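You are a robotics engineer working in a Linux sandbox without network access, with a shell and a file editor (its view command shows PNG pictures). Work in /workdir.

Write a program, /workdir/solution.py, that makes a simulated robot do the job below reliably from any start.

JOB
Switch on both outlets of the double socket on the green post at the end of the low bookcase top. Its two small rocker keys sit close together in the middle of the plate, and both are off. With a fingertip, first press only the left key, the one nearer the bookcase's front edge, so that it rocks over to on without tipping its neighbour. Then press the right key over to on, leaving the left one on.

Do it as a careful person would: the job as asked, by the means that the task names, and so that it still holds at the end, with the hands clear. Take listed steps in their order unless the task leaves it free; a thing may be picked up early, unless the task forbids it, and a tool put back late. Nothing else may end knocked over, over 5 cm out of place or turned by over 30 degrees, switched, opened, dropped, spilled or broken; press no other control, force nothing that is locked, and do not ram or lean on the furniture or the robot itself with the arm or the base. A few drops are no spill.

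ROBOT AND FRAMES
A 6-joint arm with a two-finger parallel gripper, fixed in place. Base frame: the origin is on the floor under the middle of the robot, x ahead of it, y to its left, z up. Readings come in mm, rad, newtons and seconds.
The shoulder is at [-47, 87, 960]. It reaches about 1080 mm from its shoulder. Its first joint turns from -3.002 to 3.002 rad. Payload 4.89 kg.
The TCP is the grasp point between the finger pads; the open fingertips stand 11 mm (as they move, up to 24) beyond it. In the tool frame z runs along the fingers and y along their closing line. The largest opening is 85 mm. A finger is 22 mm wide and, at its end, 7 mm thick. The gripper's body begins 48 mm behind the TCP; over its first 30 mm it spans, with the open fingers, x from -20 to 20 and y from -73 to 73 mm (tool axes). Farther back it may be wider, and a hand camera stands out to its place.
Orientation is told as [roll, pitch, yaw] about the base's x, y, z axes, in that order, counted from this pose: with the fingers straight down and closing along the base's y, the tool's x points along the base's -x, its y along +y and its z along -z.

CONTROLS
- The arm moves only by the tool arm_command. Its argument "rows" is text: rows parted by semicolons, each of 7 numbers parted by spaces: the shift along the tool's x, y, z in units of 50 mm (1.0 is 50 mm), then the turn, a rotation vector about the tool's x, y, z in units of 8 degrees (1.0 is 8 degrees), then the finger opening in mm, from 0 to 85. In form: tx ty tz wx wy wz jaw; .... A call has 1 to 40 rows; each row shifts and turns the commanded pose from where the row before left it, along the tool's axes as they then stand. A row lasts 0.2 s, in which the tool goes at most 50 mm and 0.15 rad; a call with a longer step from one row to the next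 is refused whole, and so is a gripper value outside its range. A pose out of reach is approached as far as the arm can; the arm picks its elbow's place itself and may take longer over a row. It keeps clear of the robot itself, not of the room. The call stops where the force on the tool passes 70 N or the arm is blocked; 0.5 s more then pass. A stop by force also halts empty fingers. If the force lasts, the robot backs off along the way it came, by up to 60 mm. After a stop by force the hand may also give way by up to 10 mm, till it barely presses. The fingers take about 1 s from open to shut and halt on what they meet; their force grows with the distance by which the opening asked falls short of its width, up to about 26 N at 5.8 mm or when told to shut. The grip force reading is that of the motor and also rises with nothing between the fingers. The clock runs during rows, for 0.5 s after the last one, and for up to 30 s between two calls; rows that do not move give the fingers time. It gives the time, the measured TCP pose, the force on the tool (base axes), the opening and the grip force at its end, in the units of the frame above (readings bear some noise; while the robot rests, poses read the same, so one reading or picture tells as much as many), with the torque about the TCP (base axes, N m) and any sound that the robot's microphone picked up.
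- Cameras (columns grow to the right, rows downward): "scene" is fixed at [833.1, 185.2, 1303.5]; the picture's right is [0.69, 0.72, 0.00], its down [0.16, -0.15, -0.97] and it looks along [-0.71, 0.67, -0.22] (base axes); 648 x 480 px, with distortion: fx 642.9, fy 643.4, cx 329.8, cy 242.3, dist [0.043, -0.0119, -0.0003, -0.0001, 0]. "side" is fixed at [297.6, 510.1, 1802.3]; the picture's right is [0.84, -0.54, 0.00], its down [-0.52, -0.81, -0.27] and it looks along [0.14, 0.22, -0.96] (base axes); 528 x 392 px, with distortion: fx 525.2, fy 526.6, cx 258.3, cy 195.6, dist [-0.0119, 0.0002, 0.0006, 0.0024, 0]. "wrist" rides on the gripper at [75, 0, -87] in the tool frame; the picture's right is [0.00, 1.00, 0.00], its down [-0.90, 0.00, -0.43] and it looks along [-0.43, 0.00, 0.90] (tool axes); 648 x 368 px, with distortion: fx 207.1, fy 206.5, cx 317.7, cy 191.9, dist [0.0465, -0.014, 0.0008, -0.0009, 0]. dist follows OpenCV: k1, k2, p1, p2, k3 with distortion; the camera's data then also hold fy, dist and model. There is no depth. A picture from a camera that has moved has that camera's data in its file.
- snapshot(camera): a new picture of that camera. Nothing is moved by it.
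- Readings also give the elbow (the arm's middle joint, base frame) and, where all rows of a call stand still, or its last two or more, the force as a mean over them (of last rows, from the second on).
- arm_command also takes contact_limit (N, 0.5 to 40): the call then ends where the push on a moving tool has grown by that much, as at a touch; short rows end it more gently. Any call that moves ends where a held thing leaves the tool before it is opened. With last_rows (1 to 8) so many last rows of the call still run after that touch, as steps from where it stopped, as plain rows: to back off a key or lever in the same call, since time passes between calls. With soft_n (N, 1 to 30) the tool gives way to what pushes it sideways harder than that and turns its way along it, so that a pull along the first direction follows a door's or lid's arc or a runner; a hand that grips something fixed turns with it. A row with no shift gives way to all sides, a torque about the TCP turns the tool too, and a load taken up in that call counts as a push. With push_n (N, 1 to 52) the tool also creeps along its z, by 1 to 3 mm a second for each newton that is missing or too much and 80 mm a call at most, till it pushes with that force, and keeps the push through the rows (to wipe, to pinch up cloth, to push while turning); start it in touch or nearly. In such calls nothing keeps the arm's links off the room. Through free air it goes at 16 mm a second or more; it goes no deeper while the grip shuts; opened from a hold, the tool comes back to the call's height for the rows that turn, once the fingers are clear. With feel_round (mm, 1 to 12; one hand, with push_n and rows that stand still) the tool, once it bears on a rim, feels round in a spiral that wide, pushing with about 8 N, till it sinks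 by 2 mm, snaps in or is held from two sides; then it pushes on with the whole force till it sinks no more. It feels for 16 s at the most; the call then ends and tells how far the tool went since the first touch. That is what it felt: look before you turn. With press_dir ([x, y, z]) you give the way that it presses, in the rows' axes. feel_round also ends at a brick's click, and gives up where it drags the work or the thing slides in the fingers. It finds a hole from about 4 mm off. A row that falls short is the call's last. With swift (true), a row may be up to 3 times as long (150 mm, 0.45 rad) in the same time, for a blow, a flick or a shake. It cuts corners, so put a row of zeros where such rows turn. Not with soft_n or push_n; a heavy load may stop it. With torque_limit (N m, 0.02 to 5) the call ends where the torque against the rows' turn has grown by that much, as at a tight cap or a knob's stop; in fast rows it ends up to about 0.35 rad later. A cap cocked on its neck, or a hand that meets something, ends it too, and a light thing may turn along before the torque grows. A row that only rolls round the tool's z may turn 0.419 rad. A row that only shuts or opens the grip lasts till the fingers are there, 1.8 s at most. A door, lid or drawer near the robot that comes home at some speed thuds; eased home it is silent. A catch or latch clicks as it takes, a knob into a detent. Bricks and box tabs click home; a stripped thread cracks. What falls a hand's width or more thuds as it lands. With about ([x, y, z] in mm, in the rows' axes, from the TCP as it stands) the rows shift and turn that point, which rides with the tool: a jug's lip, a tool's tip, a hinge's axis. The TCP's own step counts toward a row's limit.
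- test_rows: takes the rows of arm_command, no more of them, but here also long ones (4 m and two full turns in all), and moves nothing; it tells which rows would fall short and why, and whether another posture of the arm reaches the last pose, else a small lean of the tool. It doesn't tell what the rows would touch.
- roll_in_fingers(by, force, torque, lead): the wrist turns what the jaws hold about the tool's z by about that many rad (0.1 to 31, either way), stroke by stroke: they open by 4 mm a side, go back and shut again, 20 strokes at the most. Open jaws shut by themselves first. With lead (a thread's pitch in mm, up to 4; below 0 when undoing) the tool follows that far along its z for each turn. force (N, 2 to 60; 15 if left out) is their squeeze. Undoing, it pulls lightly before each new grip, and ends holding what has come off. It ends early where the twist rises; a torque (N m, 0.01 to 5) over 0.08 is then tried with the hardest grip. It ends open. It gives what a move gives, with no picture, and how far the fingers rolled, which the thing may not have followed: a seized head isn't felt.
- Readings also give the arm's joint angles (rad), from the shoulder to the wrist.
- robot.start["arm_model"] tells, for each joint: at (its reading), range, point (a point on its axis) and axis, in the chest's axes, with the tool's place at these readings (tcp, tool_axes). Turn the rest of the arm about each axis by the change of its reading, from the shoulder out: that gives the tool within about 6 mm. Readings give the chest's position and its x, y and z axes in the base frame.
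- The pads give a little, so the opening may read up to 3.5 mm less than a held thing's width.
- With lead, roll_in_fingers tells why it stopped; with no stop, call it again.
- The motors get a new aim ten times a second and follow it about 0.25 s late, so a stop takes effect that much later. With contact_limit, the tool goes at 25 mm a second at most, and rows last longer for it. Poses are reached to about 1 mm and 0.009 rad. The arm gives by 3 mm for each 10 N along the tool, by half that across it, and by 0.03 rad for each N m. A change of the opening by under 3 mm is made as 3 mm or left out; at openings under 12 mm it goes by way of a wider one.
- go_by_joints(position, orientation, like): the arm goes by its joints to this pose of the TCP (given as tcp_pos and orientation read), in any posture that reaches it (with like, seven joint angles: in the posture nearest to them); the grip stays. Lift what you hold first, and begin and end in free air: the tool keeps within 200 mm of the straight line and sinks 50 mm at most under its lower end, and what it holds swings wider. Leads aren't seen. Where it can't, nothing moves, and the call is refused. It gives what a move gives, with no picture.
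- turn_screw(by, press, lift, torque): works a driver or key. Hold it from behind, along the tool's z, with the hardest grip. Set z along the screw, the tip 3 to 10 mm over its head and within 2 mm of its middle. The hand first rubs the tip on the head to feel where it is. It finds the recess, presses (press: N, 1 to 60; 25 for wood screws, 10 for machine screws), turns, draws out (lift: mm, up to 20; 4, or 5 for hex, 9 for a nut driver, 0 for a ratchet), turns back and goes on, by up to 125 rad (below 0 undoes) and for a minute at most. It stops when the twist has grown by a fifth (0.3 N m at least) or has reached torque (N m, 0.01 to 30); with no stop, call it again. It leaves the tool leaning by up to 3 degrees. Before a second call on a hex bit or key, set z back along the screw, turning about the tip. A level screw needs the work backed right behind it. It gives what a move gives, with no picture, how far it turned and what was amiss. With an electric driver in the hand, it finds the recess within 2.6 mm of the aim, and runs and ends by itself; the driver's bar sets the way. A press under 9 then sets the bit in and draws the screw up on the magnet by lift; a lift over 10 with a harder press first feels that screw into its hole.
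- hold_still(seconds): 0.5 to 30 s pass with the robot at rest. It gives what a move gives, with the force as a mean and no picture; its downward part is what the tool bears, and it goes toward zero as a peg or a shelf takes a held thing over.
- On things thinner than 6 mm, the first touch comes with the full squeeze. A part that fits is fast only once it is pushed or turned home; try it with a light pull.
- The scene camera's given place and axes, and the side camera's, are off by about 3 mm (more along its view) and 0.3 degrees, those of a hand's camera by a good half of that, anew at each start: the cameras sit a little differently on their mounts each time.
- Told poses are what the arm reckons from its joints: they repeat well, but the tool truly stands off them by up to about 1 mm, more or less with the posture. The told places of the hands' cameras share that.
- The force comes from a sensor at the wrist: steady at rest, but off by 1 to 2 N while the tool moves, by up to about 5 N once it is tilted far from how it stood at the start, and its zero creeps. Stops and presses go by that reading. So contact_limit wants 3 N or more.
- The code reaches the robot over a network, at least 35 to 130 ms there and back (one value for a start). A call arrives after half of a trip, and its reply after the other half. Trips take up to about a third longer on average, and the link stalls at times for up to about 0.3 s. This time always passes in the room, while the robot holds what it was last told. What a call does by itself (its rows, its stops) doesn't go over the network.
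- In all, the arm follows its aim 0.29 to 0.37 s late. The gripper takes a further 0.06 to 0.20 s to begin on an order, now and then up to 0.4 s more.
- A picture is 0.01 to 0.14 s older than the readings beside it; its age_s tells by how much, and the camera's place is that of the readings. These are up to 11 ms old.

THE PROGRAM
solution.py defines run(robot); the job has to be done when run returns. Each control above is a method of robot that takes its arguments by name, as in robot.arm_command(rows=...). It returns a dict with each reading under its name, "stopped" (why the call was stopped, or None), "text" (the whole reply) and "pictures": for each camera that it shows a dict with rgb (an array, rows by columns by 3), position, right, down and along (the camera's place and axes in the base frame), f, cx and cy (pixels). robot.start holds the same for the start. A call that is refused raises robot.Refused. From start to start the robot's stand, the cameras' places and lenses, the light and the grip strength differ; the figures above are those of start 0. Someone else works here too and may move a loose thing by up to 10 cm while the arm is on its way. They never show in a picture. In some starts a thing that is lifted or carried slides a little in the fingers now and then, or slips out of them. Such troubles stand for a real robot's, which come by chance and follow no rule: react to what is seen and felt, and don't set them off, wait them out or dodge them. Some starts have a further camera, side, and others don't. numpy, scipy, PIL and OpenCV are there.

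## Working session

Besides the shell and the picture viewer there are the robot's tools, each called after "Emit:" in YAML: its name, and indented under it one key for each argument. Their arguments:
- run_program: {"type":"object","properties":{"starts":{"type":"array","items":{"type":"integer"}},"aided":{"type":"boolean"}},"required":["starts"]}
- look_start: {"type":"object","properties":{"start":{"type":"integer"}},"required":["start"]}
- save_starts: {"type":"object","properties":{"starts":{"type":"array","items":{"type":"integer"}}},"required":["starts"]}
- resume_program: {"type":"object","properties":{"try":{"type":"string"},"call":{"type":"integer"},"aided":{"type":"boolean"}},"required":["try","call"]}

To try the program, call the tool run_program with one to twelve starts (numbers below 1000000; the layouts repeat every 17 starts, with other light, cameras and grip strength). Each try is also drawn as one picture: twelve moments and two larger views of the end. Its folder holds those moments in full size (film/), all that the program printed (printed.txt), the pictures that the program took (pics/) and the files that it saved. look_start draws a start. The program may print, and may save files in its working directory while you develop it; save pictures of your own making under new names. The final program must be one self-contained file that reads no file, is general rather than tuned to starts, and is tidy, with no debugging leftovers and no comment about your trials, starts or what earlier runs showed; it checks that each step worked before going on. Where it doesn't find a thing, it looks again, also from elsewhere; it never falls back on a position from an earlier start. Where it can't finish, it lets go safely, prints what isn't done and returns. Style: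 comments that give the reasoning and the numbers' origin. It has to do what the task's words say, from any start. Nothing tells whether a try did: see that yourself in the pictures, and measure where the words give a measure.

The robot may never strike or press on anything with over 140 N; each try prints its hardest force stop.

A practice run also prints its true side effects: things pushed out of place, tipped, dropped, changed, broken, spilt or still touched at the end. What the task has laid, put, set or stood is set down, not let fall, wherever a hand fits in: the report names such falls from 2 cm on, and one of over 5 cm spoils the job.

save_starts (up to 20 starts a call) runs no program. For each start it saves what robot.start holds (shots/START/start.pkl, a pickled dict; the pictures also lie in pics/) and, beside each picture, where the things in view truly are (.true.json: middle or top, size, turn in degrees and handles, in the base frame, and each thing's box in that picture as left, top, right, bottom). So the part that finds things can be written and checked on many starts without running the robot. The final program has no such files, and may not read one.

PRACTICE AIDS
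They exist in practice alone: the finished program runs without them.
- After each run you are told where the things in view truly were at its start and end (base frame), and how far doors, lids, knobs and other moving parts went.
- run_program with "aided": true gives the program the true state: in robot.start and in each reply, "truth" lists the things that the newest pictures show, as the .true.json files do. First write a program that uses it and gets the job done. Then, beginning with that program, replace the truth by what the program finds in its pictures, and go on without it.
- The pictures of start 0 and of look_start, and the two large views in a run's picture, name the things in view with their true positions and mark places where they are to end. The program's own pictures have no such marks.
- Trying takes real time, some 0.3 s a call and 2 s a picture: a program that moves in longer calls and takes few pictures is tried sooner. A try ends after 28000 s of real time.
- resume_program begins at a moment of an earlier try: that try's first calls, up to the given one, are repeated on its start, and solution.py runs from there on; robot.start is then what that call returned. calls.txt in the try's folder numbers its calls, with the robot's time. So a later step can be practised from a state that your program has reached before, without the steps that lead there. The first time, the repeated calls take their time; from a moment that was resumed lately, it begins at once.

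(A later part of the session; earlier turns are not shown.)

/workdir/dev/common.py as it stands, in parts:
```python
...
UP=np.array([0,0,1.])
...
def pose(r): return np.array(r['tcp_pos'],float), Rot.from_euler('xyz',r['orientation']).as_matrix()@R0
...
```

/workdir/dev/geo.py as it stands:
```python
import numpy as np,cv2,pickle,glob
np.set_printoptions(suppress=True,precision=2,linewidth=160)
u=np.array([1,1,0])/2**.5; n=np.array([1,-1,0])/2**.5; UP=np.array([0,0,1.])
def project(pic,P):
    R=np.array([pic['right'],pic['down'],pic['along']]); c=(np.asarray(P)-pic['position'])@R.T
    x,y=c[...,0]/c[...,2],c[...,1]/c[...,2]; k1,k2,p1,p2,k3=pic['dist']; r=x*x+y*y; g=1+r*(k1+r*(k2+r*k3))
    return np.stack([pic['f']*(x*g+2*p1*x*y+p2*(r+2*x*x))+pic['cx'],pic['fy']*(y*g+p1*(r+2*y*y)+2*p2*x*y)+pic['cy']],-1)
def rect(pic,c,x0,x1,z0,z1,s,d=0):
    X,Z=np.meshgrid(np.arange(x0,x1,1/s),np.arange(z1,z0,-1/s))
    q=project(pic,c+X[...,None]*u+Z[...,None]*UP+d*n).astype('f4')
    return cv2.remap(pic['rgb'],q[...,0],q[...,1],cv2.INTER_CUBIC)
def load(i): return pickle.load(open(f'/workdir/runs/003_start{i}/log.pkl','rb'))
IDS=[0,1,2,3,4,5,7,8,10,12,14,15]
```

View /workdir/dev/k.png

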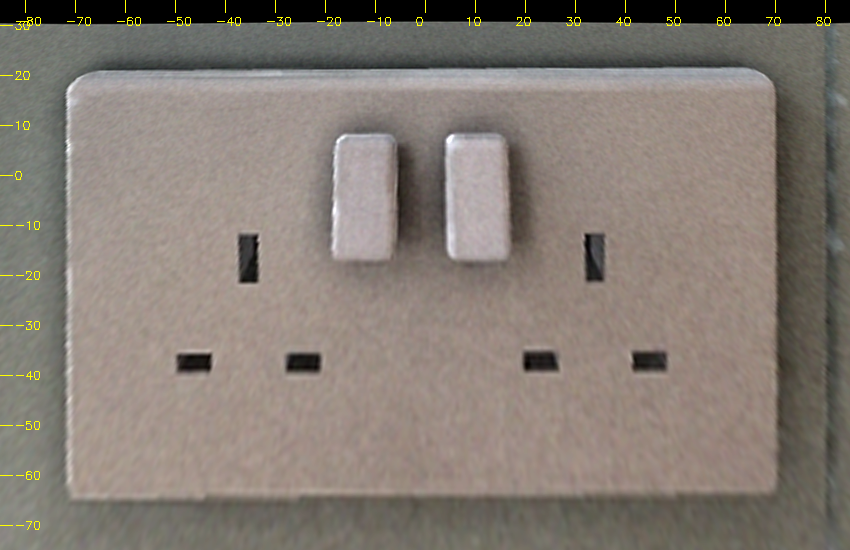

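View /workdir/dev/w.png

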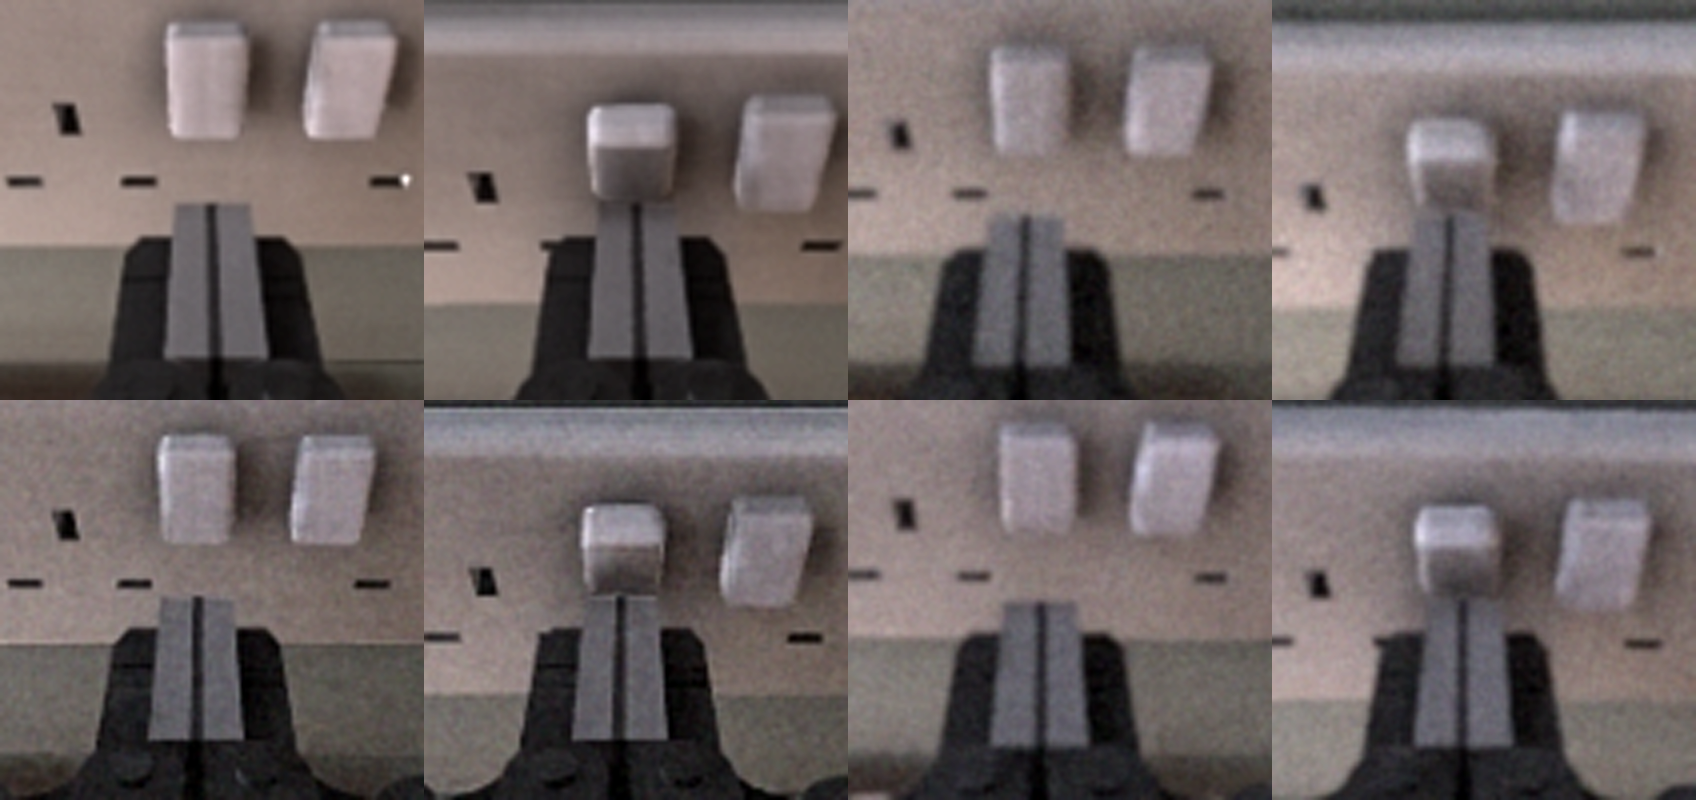

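```bash
cd /workdir; cat > dev/ba.py <<'E'
import sys; sys.path.insert(0,'dev')
from geo import *
from scipy.optimize import least_squares
from scipy.spatial.transform import Rotation as Rot
from scipy import ndimage as ndi
H0=np.array([[-34.7,-16.3],[34.7,-16.3],[-45.8,-37.3],[-23.6,-37.3],[23.6,-37.3],[45.8,-37.3]])
def holes(pic,c):
    g=cv2.GaussianBlur(pic['rgb'].astype('f4').mean(2),(0,0),0.6)
    bg=cv2.medianBlur(g.astype('u1'),21).astype('f4')+.5
    d=1-g/bg
    lab,k=ndi.label(d>0.25)
    cs=np.array(ndi.center_of_mass(np.minimum(d,.5),lab,range(1,k+1)))[:,::-1]; ar=np.bincount(lab.ravel())[1:]
    cs=cs[(ar>3)&(ar<300)]
    q=project(pic,c+H0[:,:1]*u+H0[:,1:]*UP)
    best=None
    for cand in cs[np.linalg.norm(cs-q[3],axis=1)<15]:
        D=np.linalg.norm((q+cand-q[3])[:,None]-cs[None],axis=2); s=np.minimum(D.min(1),6).sum()
        if best is None or s<best[0]: best=(s,cs[D.argmin(1)])
    return best[1]
obs=[]
for j,i in enumerate(IDS):
    D=load(i)
    off=[]
    for l in D['log']:
        t,R=l['pose']; off.append(R.T@(l['pic']['position']-t))
        if l['tag'][:3] in('far','nea','lef','hov'): obs.append((j,l['tag'],l['pic'],D['c'],holes(l['pic'],D['c'])))
    if j<3: print(np.array(off).T)
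def campic(pic,e):
    R=np.array([pic['right'],pic['down'],pic['along']]); p=dict(pic); p['position']=pic['position']+R.T@e[:3]
    p['right'],p['down'],p['along']=Rot.from_rotvec(e[3:]).as_matrix()@R; return p
def model(m): 
    a,b,ze,zl,d=m
    return np.array([[-a,ze],[a,ze],[-a-b,zl],[-a+b,zl],[a-b,zl],[a+b,zl]]),d
def res(x):
    H,d=model(x[:5]); E=x[5:].reshape(-1,6); r=[]
    for j,t,p,c,q in obs: r.append((project(campic(p,E[j]),c+H[:,:1]*u+H[:,1:]*UP+d*n)-q).ravel())
    return np.concatenate(r+[(E[:,:3]/3).ravel(),(E[:,3:]/.006).ravel()])
s=least_squares(res,np.r_[34.7,11.1,-16.3,-37.3,0,np.zeros(6*len(IDS))],loss='soft_l1',f_scale=.7,x_scale=np.r_[np.ones(5),np.tile([1,1,1,.003,.003,.003],len(IDS))])
print(s.x[:5]); E=s.x[5:].reshape(-1,6); print(np.c_[IDS,E[:,:3],np.degrees(E[:,3:])])
r=res(s.x)[:12*len(obs)].reshape(-1,6,2)
for t in ('far','near','left','hover'):
    m=[o[1].startswith(t) for o in obs]; print(t,np.median(r[m],0).T,np.median(abs(r[m])))
pickle.dump((s.x,obs),open('dev/ba.pkl','wb'))
E
python3 dev/ba.py
```

```text
[[ 74.39  75.06  75.03  74.56  74.78  74.48  74.64  74.73  74.43  74.65  74.97]
 [  0.39   0.17  -0.14   0.59   0.52   0.3    0.37  -0.19   0.41  -0.05   0.59]
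 [-88.29 -87.72 -87.75 -87.65 -87.86 -87.93 -87.86 -87.75 -88.07 -87.51 -88.29]]
[[ 74.83  74.91  74.98  74.79  74.7   74.91  74.71  74.94  74.85  74.71  75.1 ]
 [  0.4    0.38   0.87   0.13   0.38   0.6    0.51   0.14   0.38   0.49   0.57]
 [-87.21 -87.6  -87.23 -87.52 -87.62 -87.35 -87.73 -87.13 -87.49 -87.89 -87.62]]
[[ 75.09  75.43  75.21  75.61  75.51  75.05  75.61  75.07  75.45  75.42  75.49]
 [  0.05  -0.08   0.11  -0.09   0.05  -0.19  -0.15   0.35  -0.42   0.02  -0.09]
 [-86.73 -86.68 -86.63 -86.85 -86.88 -86.95 -86.53 -86.56 -86.45 -86.73 -86.64]]
[ 34.92  11.   -15.28 -36.63  -0.7 ]
[[ 0.   -1.37  0.36  3.16 -0.03  0.08 -0.02]
 [ 1.   -0.35 -1.48  0.53  0.   -0.07 -0.05]
 [ 2.    3.29 -1.18 -2.95 -0.02 -0.09  0.04]
 [ 3.    1.11 -0.57 -4.29  0.2   0.1   0.1 ]
 [ 4.    1.52  0.8   1.81  0.19  0.27 -0.02]
 [ 5.    0.21  0.55  2.37 -0.04  0.04  0.1 ]
 [ 7.   -0.07 -0.68  2.96  0.15  0.03  0.11]
 [ 8.   -1.74 -0.22  2.12 -0.31  0.06 -0.17]
 [10.    1.18 -0.66 -1.4  -0.    0.19 -0.14]
 [12.    2.07  1.95 -3.42  0.03 -0.33  0.22]
 [14.    2.16 -0.02 -3.15  0.12 -0.09 -0.09]
 [15.    0.86  2.37 -0.6   0.08 -0.03 -0.02]]
far [[-0.11  0.15  0.08  0.07  0.2   0.05]
 [-0.1  -0.3   0.22  0.13  0.02  0.08]] 0.14561929578763966
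near [[-0.23 -0.24  0.04 -0.03  0.11  0.13]
 [-0.12 -0.26  0.08  0.08 -0.06 -0.11]] 0.18568169933485024
left [[-0.11 -0.47  0.16  0.35  0.16  0.12]
 [ 0.03  0.02  0.16  0.13  0.01  0.02]] 0.2022366899503183
hover [[-0.27  0.21 -0.   -0.04  0.03  0.04]
 [-0.24 -0.3   0.13  0.12  0.07  0.03]] 0.18563019612824405
```

```bash
cd /workdir; cat > dev/pad.py <<'E'
import sys; sys.path.insert(0,'dev')
from geo import *
from scipy import ndimage as ndi
x,obs=pickle.load(open('dev/ba.pkl','rb')); E=x[5:].reshape(-1,6)
def padview(pic,t,R,s=5):
    Y,Z=np.meshgrid(np.arange(-16,16,1/s),np.arange(-32,42,1/s))
    q=project(pic,t+np.stack([Y*0+11,Y,Z],-1)@R.T).astype('f4')
    return cv2.remap(pic['rgb'].astype('f4').mean(2),q[...,0],q[...,1],cv2.INTER_CUBIC),Y[0],Z[:,0]
ims=[];out=[]
for j,i in enumerate(IDS):
    D=load(i)
    for l in D['log']:
        if l['tag'][:3]!='hov':continue
        t,R=l['pose']; g,Y,Z=padview(l['pic'],t,R)
        if l['tag']=='hover0': ims.append(g[::-1])
        prof=g[(Z>-5)&(Z<12)].mean(0)
        f=lambda d:np.interp(Y+d,Y,ndi.gaussian_filter1d(prof,2))
        sc=f(3)+f(-3)-f(0)-.5*(f(8)+f(-8)); sc[abs(Y)>7]=-1e9; y=Y[sc.argmax()]
        pz=g[:,(abs(Y-y)<4)].mean(1); gr=ndi.gaussian_filter1d(pz,5,order=1)
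        a=Z[np.where(abs(Z+13)<13,gr,-9).argmax()]; b=Z[np.where(abs(Z-24)<14,gr,-9).argmax()]
        cam=R.T@(l['pic']['position']-t)
        Rc=np.array([l['pic'][k] for k in('right','down','along')]); e=R.T@Rc.T@E[j,:3]
        out.append([i,y,a,b,b-a,*cam,*e])
        print(np.array(out[-1]))
cv2.imwrite('dev/k.png',np.clip(np.hstack(ims)*2,0,255).astype('u1')[:,:1920])
o=np.array(out); cam=o[:,5:8]; e=o[:,8:]
for L in (36,37,37.5,38,39):
    tip=cam+(np.c_[o[:,1]*0+11,o[:,1],o[:,3]]-cam)*(L/o[:,4:5])+e
    print(L,tip.mean(0),tip.std(0))
tip=np.c_[o[:,1]*0+11,o[:,1],o[:,3]]+e; print(tip.mean(0),tip.std(0))
E
python3 dev/pad.py
```

```text
[  0.     2.   -14.4   19.8   34.2   74.56   0.59 -87.65  -1.69  -1.38   2.69]
[  0.     1.6  -14.2   19.6   33.8   74.73  -0.19 -87.75  -1.69  -1.37   2.7 ]
[  1.    -0.   -14.6   18.4   33.    74.79   0.13 -87.52   1.11  -0.34   1.11]
[  1.    -0.   -14.2   18.8   33.    74.94   0.14 -87.13   1.1   -0.35   1.11]
[  2.    -3.6  -13.4   18.8   32.2   75.61  -0.09 -86.85   2.32   3.3   -2.15]
[  2.    -2.8  -13.4   18.6   32.    75.07   0.35 -86.56   2.32   3.3   -2.16]
[  3.    -1.    -9.8   23.2   33.    75.39  -0.68 -87.37   2.36   1.1   -3.63]
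[  3.    -1.   -10.4   22.4   32.8   74.87  -0.65 -87.41   2.36   1.1   -3.63]
[  4.    -0.8  -12.8   21.2   34.    75.11  -0.02 -86.59  -1.5    1.52   1.29]
[  4.    -0.2  -12.2   22.    34.2   75.37   0.43 -86.3   -1.5    1.52   1.29]
[  5.     0.2  -13.2   20.6   33.8   74.87   0.52 -87.51  -1.52   0.21   1.91]
[  5.    -0.6  -13.    21.    34.    74.7    0.12 -87.25  -1.52   0.21   1.91]
[  7.    -0.   -13.6   20.8   34.4   74.91  -0.53 -86.88  -0.66  -0.06   2.97]
[  7.    -0.   -14.    20.4   34.4   75.12  -0.53 -87.2   -0.66  -0.06   2.97]
[  8.     1.6  -14.8   18.2   33.    74.59   0.47 -87.56  -0.72  -1.73   2.01]
[  8.     1.8  -14.6   18.2   32.8   74.68   0.62 -87.48  -0.72  -1.73   2.01]
[ 10.    -0.8  -13.2   18.8   32.    74.99  -0.29 -88.12   1.2    1.18  -0.98]
[ 10.    -0.8  -13.    19.    32.    74.68  -0.12 -87.89   1.19   1.18  -0.98]
[ 12.    -1.4  -10.8   22.2   33.    75.12  -0.36 -86.82  -0.29   2.07  -3.92]
[ 12.    -1.6  -10.2   23.2   33.4   75.37  -0.16 -86.65  -0.29   2.07  -3.92]
[ 14.    -1.4  -12.    20.8   32.8   74.57  -0.53 -87.81   1.37   2.16  -2.84]
[ 14.    -1.2  -12.2   20.8   33.    74.43  -0.21 -87.91   1.37   2.16  -2.84]
[ 15.     0.2  -11.2   22.6   33.8   75.26  -0.37 -86.77  -1.88   0.86  -1.57]
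[ 15.    -0.2  -11.4   22.4   33.8   75.11  -0.65 -86.75  -1.88   0.86  -1.56]
36 [ 5.72  0.28 29.13] [1.   0.48 0.94]
37 [ 3.8   0.27 32.37] [1.01 0.49 0.97]
37.5 [ 2.83  0.26 33.99] [1.02 0.5  0.98]
38 [ 1.87  0.26 35.61] [1.03 0.5  1.  ]
39 [-0.05  0.25 38.85] [1.05 0.52 1.03]
[11.01  0.32 20.23] [1.51 0.46 2.19]
```

View /workdir/dev/k.png

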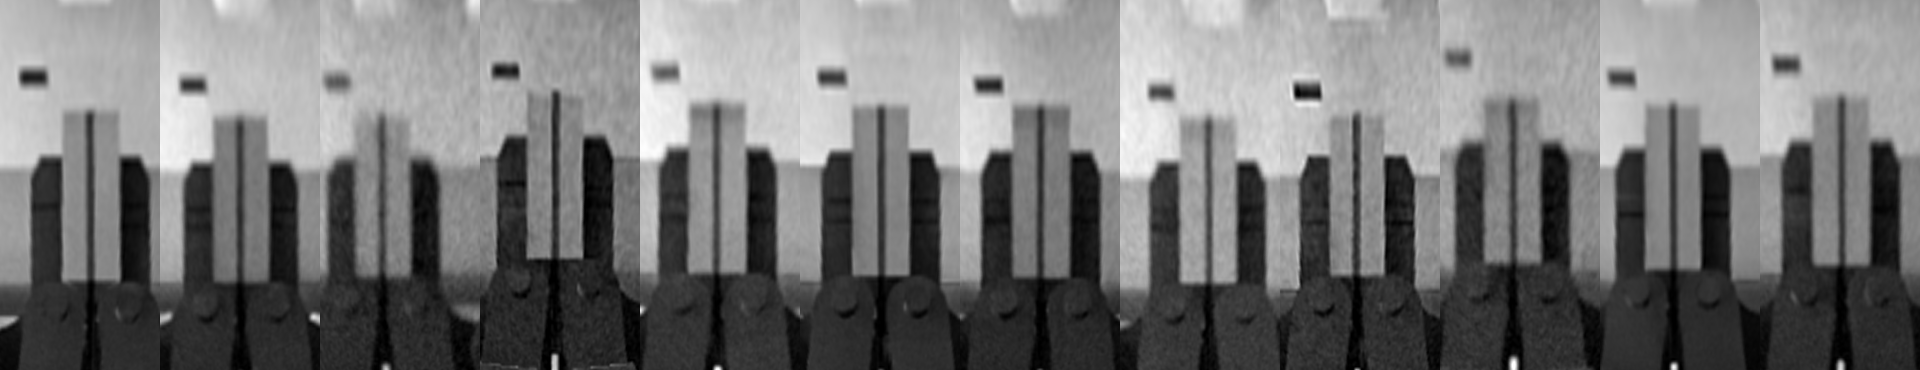

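```bash
cd /workdir; cat > dev/pad2.py <<'E'
import sys; sys.path.insert(0,'dev')
from geo import *
from scipy import ndimage as ndi
x,obs=pickle.load(open('dev/ba.pkl','rb')); E=x[5:].reshape(-1,6)
a=np.arctan2(.43,.9027); 
M=np.array([[0,1,0],[-np.cos(a),0,-np.sin(a)],[-np.sin(a),0,np.cos(a)]]) # cam axes in tool
CAM=np.array([75,0,-87.])
def toolpic(pic):
    p=dict(pic); p['position']=CAM; p['right'],p['down'],p['along']=M; return p
def padview(pic,s=5):
    Y,Z=np.meshgrid(np.arange(-62,62,1/s),np.arange(-42,42,1/s))
    q=project(toolpic(pic),np.stack([Y*0+11,Y,Z],-1)).astype('f4')
    return cv2.remap(pic['rgb'].astype('f4').mean(2),q[...,0],q[...,1],cv2.INTER_CUBIC),Y[0],Z[:,0]
if __name__=='__main__':
  ims=[]
  for j,i in enumerate(IDS):
    D=load(i); g,Y,Z=padview(D['start']['pictures']['wrist']); ims.append(g[::-1]); print(D['start']['gripper_width'],end=' ')
  cv2.imwrite('dev/k.png',np.clip(np.vstack([np.hstack(ims[i:i+3]) for i in (0,3,6)])*1.5,0,255).astype('u1'))
E
python3 dev/pad2.py
```

```text
85.3 85.1 85.3 85.1 85.3 85.2 85.2 85.2 85.1 85.0 85.1 85.0 
```

View /workdir/dev/k.png

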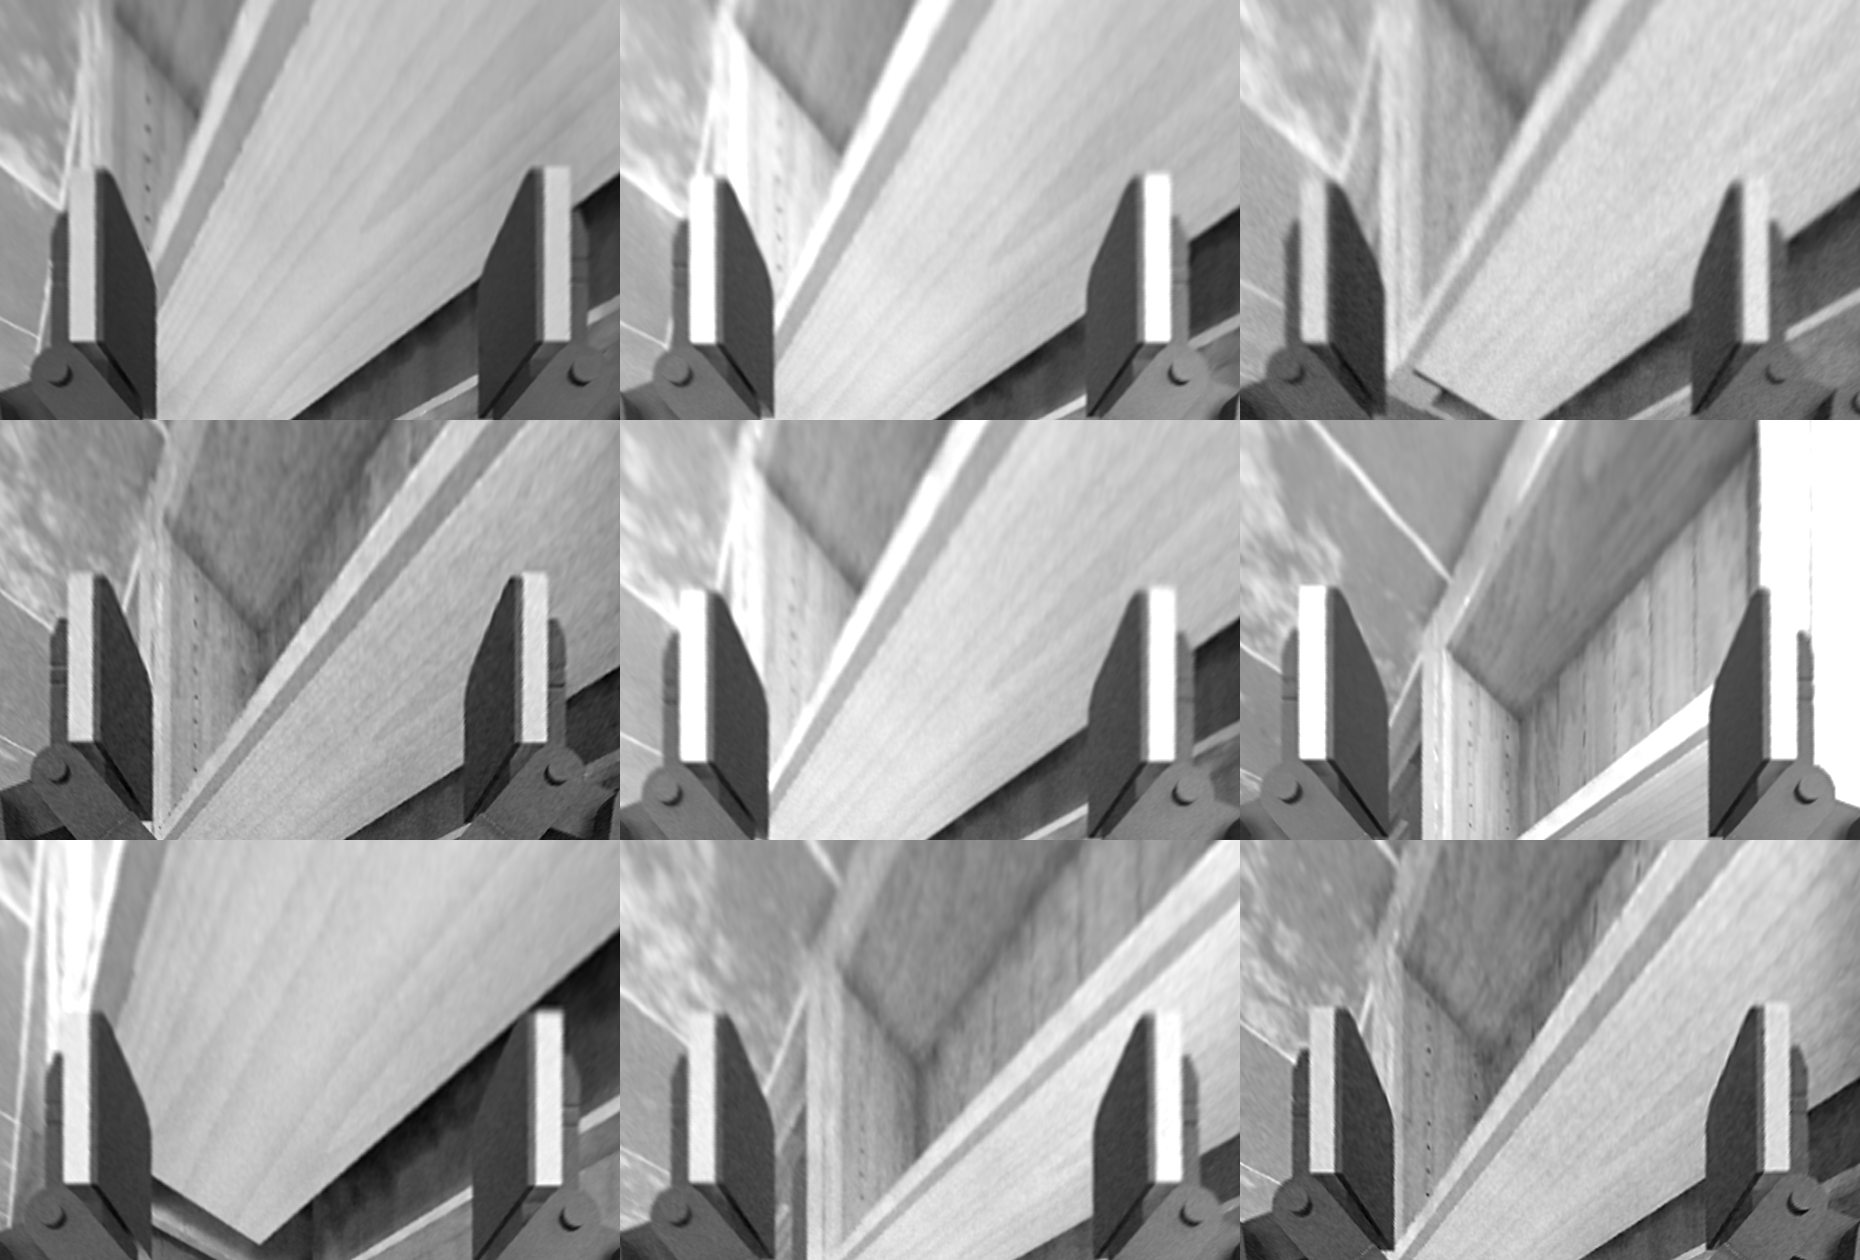

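```bash
cd /workdir; cat > dev/pad3.py <<'E'
from pad2 import *
out=[]
for j,i in enumerate(IDS):
    D=load(i); g,Y,Z=padview(D['start']['pictures']['wrist'],10)
    g=np.log(g+10)
    prof=g[(Z>-19)&(Z<-6)].mean(0); gr=ndi.gaussian_filter1d(prof,5,order=1)
    sc=np.minimum(np.interp(Y-2.6,Y,gr),-np.interp(Y+2.6,Y,gr)); ys=[];zs=[];ws=[]
    for s in(-1,1):
        y=Y[np.where(abs(Y-s*46.5)<9,sc,-9).argmax()]
        a=Y[np.where(abs(Y-y+2.6)<1.5,gr,-9).argmax()]; b=Y[np.where(abs(Y-y-2.6)<1.5,-gr,-9).argmax()]
        ys.append((a+b)/2); ws.append(b-a)
        gz=ndi.gaussian_filter1d(g[:,abs(Y-y)<1.5].mean(1),7,order=1)
        zs.append(Z[np.where(abs(Z+25)<10,gz,-9).argmax()])
    e=M.T@E[j,:3]
    out.append([i,np.mean(ys),ys[1]-ys[0],*zs,*ws,*e])
o=np.array(out); print(o); e=o[:,-3:]
for S in (91,92,92.5,93,93.5,94):
    base=CAM+(np.c_[o[:,1]*0+11,o[:,1],o[:,3:5].mean(1)]-CAM)*(S/o[:,2:3])+e
    print(S,base.mean(0),base.std(0))
R=np.array([[np.cos(np.radians(30)),0,-.5],[0,1,0],[.5,0,np.cos(np.radians(30))]]); print((base-base.mean(0))@R.T)
E
cd dev; sed -i "s#open('dev/ba.pkl'#open('/workdir/dev/ba.pkl'#" pad2.py; python3 pad3.py
```

```text
[[  0.     1.85  95.   -26.5  -26.4    5.5    5.5   -1.68  -1.37   2.7 ]
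 [  1.    -0.1   91.   -26.9  -26.6    5.4    5.4    1.1   -0.35   1.11]
 [  2.    -3.15  88.3  -26.8  -26.7    5.6    5.4    2.33   3.29  -2.16]
 [  3.    -0.6   90.9  -22.5  -22.7    5.1    5.1    2.36   1.11  -3.63]
 [  4.    -0.6   93.7  -26.6  -26.4    5.5    5.5   -1.5    1.52   1.29]
 [  5.    -0.45  94.3  -26.   -26.     5.4    5.4   -1.52   0.21   1.9 ]
 [  7.     0.43  94.55 -26.9  -27.3    5.5    5.4   -0.66  -0.07   2.97]
 [  8.     0.95  93.4  -26.8  -26.6    5.5    5.5   -0.72  -1.74   2.01]
 [ 10.    -0.17  91.05 -24.8  -24.4    5.     5.1    1.2    1.18  -0.98]
 [ 12.    -1.17  91.45 -24.   -24.     5.6    5.5   -0.29   2.07  -3.92]
 [ 14.    -0.95  92.   -23.5  -23.3    5.3    5.3    1.37   2.16  -2.84]
 [ 15.     0.4   93.3  -24.9  -24.9    5.5    5.5   -1.88   0.86  -1.56]]
91 [ 11.96   0.43 -26.64] [0.76 0.64 0.79]
92 [ 11.27   0.42 -25.98] [0.76 0.64 0.79]
92.5 [ 10.92   0.42 -25.65] [0.76 0.64 0.79]
93 [ 10.58   0.42 -25.31] [0.76 0.64 0.79]
93.5 [ 10.23   0.42 -24.98] [0.76 0.64 0.78]
94 [  9.88   0.42 -24.65] [0.76 0.64 0.78]
[[-0.04  0.04  0.28]
 [-0.4  -0.87  0.92]
 [-0.41 -0.48 -0.66]
 [ 0.82  0.07  1.18]
 [-0.32  0.5  -0.61]
 [-0.35 -0.65  0.21]
 [ 0.63 -0.06  0.56]
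 [-0.18 -1.2   0.29]
 [-0.34  0.58  1.06]
 [-0.07  0.44 -1.8 ]
 [ 1.06  0.77  0.37]
 [-0.4   0.84 -1.79]]
```

```bash
cd /workdir/dev; cat >> pad3.py <<'E'
from common import pose
off=[];rot=[]
for i in IDS:
    D=load(i); t,R=pose(D['start']); p=D['start']['pictures']['wrist']
    a=R.T@(p['position']-t)-CAM
    b=np.mean([l['pose'][1].T@(l['pic']['position']-l['pose'][0])-CAM for l in D['log']],0)
    from scipy.spatial.transform import Rotation as Rot
    rv=lambda p,R:np.degrees(Rot.from_matrix((np.array([p[k] for k in('right','down','along')])@R).T@M).as_rotvec())
    print(i,a,b,rv(p,R),np.mean([rv(l['pic'],l['pose'][1]) for l in D['log']],0)); off.append(b)
print((base+np.array(off)).std(0),(base-np.array(off)).std(0),(base+np.array(off)).mean(0))
E
python3 pad3.py | tail -13
```

```text
0 [-0.5 -0.5 -0.1] [-0.3   0.27 -0.88] [ 0.11 -0.02 -0.03] [ 0.07 -0.09  0.04]
1 [-0.6  0.   0. ] [-0.14  0.44 -0.49] [-0.01 -0.01  0.04] [-0.01  0.01  0.03]
2 [0.6 0.6 0. ] [ 0.36 -0.04  0.31] [0.04 0.08 0.06] [0.05 0.03 0.09]
3 [ 0.38 -0.26 -0.45] [ 0.04 -0.57 -0.37] [ 0.04 -0.    0.13] [-0.13  0.    0.05]
4 [ 0.7  0.6 -0.2] [0.33 0.07 0.43] [0.   0.01 0.03] [-0.06 -0.02  0.09]
5 [-0.8  0.1 -0.4] [-0.12  0.4  -0.6 ] [-0.03  0.07  0.02] [-0.02  0.05  0.06]
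7 [ 0.59  0.1  -0.32] [ 0.12 -0.52 -0.09] [-0.08 -0.    0.01] [-0.    0.05 -0.06]
8 [-0.5   0.15 -0.1 ] [-0.19  0.56 -0.52] [ 0.05 -0.12 -0.1 ] [ 0.07 -0.1  -0.06]
10 [-0.1 -0.5 -0.1] [-0.15 -0.11 -0.68] [ 0.06 -0.04  0.09] [-0.03 -0.07  0.1 ]
12 [ 0.23  0.   -0.35] [ 0.18 -0.27  0.13] [ 0.04  0.09 -0.03] [ 0.05 -0.01  0.08]
14 [ 0.08 -0.57  0.05] [-0.36 -0.47 -0.84] [ 0.11 -0.04  0.04] [ 0.05 -0.07  0.03]
15 [ 0.6 -0.1 -0.2] [ 0.26 -0.48  0.21] [-0.09 -0.05  0.04] [-0.02  0.02 -0.04]
[0.66 0.44 0.6 ] [0.92 0.97 1.12] [  9.89   0.35 -24.93]
```

Emit:
save_starts:
  starts: [100,101,102,103,104,105,106,107,108,109,110,111,112,113,114,115,116,117,118,119]

```text
shots/100: start.pkl, pics/000_scene.true.json, pics/000_wrist.true.json, pics/000_side.true.json
shots/101: start.pkl, pics/000_scene.true.json, pics/000_wrist.true.json, pics/000_side.true.json
shots/102: start.pkl, pics/000_scene.true.json, pics/000_wrist.true.json, pics/000_side.true.json
shots/103: start.pkl, pics/000_scene.true.json, pics/000_wrist.true.json, pics/000_side.true.json
shots/104: start.pkl, pics/000_scene.true.json, pics/000_wrist.true.json, pics/000_side.true.json
shots/105: start.pkl, pics/000_scene.true.json, pics/000_wrist.true.json, pics/000_side.true.json
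shots/106: start.pkl, pics/000_scene.true.json, pics/000_wrist.true.json, pics/000_side.true.json
shots/107: start.pkl, pics/000_scene.true.json, pics/000_wrist.true.json, pics/000_side.true.json
shots/108: start.pkl, pics/000_scene.true.json, pics/000_wrist.true.json, pics/000_side.true.json
shots/109: start.pkl, pics/000_scene.true.json, pics/000_wrist.true.json, pics/000_side.true.json
shots/110: start.pkl, pics/000_scene.true.json, pics/000_wrist.true.json, pics/000_side.true.json
shots/111: start.pkl, pics/000_scene.true.json, pics/000_wrist.true.json, pics/000_side.true.json
shots/112: start.pkl, pics/000_scene.true.json, pics/000_wrist.true.json, pics/000_side.true.json
shots/113: start.pkl, pics/000_scene.true.json, pics/000_wrist.true.json, pics/000_side.true.json
shots/114: start.pkl, pics/000_scene.true.json, pics/000_wrist.true.json, pics/000_side.true.json
shots/115: start.pkl, pics/000_scene.true.json, pics/000_wrist.true.json, pics/000_side.true.json
shots/116: start.pkl, pics/000_scene.true.json, pics/000_wrist.true.json, pics/000_side.true.json
shots/117: start.pkl, pics/000_scene.true.json, pics/000_wrist.true.json, pics/000_side.true.json
shots/118: start.pkl, pics/000_scene.true.json, pics/000_wrist.true.json, pics/000_side.true.json
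shots/119: start.pkl, pics/000_scene.true.json, pics/000_wrist.true.json, pics/000_side.true.json
```

Emit:
save_starts:
  starts: [120,121,122,123,124,125,126,127,128,129,130,131,132,133,134,135,136,137,138,139]

```text
shots/120: start.pkl, pics/000_scene.true.json, pics/000_wrist.true.json, pics/000_side.true.json
shots/121: start.pkl, pics/000_scene.true.json, pics/000_wrist.true.json, pics/000_side.true.json
shots/122: start.pkl, pics/000_scene.true.json, pics/000_wrist.true.json, pics/000_side.true.json
shots/123: start.pkl, pics/000_scene.true.json, pics/000_wrist.true.json, pics/000_side.true.json
shots/124: start.pkl, pics/000_scene.true.json, pics/000_wrist.true.json, pics/000_side.true.json
shots/125: start.pkl, pics/000_scene.true.json, pics/000_wrist.true.json, pics/000_side.true.json
shots/126: start.pkl, pics/000_scene.true.json, pics/000_wrist.true.json, pics/000_side.true.json
shots/127: start.pkl, pics/000_scene.true.json, pics/000_wrist.true.json, pics/000_side.true.json
shots/128: start.pkl, pics/000_scene.true.json, pics/000_wrist.true.json, pics/000_side.true.json
shots/129: start.pkl, pics/000_scene.true.json, pics/000_wrist.true.json, pics/000_side.true.json
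shots/130: start.pkl, pics/000_scene.true.json, pics/000_wrist.true.json, pics/000_side.true.json
shots/131: start.pkl, pics/000_scene.true.json, pics/000_wrist.true.json, pics/000_side.true.json
shots/132: start.pkl, pics/000_scene.true.json, pics/000_wrist.true.json, pics/000_side.true.json
shots/133: start.pkl, pics/000_scene.true.json, pics/000_wrist.true.json, pics/000_side.true.json
shots/134: start.pkl, pics/000_scene.true.json, pics/000_wrist.true.json, pics/000_side.true.json
shots/135: start.pkl, pics/000_scene.true.json, pics/000_wrist.true.json, pics/000_side.true.json
shots/136: start.pkl, pics/000_scene.true.json, pics/000_wrist.true.json, pics/000_side.true.json
shots/137: start.pkl, pics/000_scene.true.json, pics/000_wrist.true.json, pics/000_side.true.json
shots/138: start.pkl, pics/000_scene.true.json, pics/000_wrist.true.json, pics/000_side.true.json
shots/139: start.pkl, pics/000_scene.true.json, pics/000_wrist.true.json, pics/000_side.true.json
```

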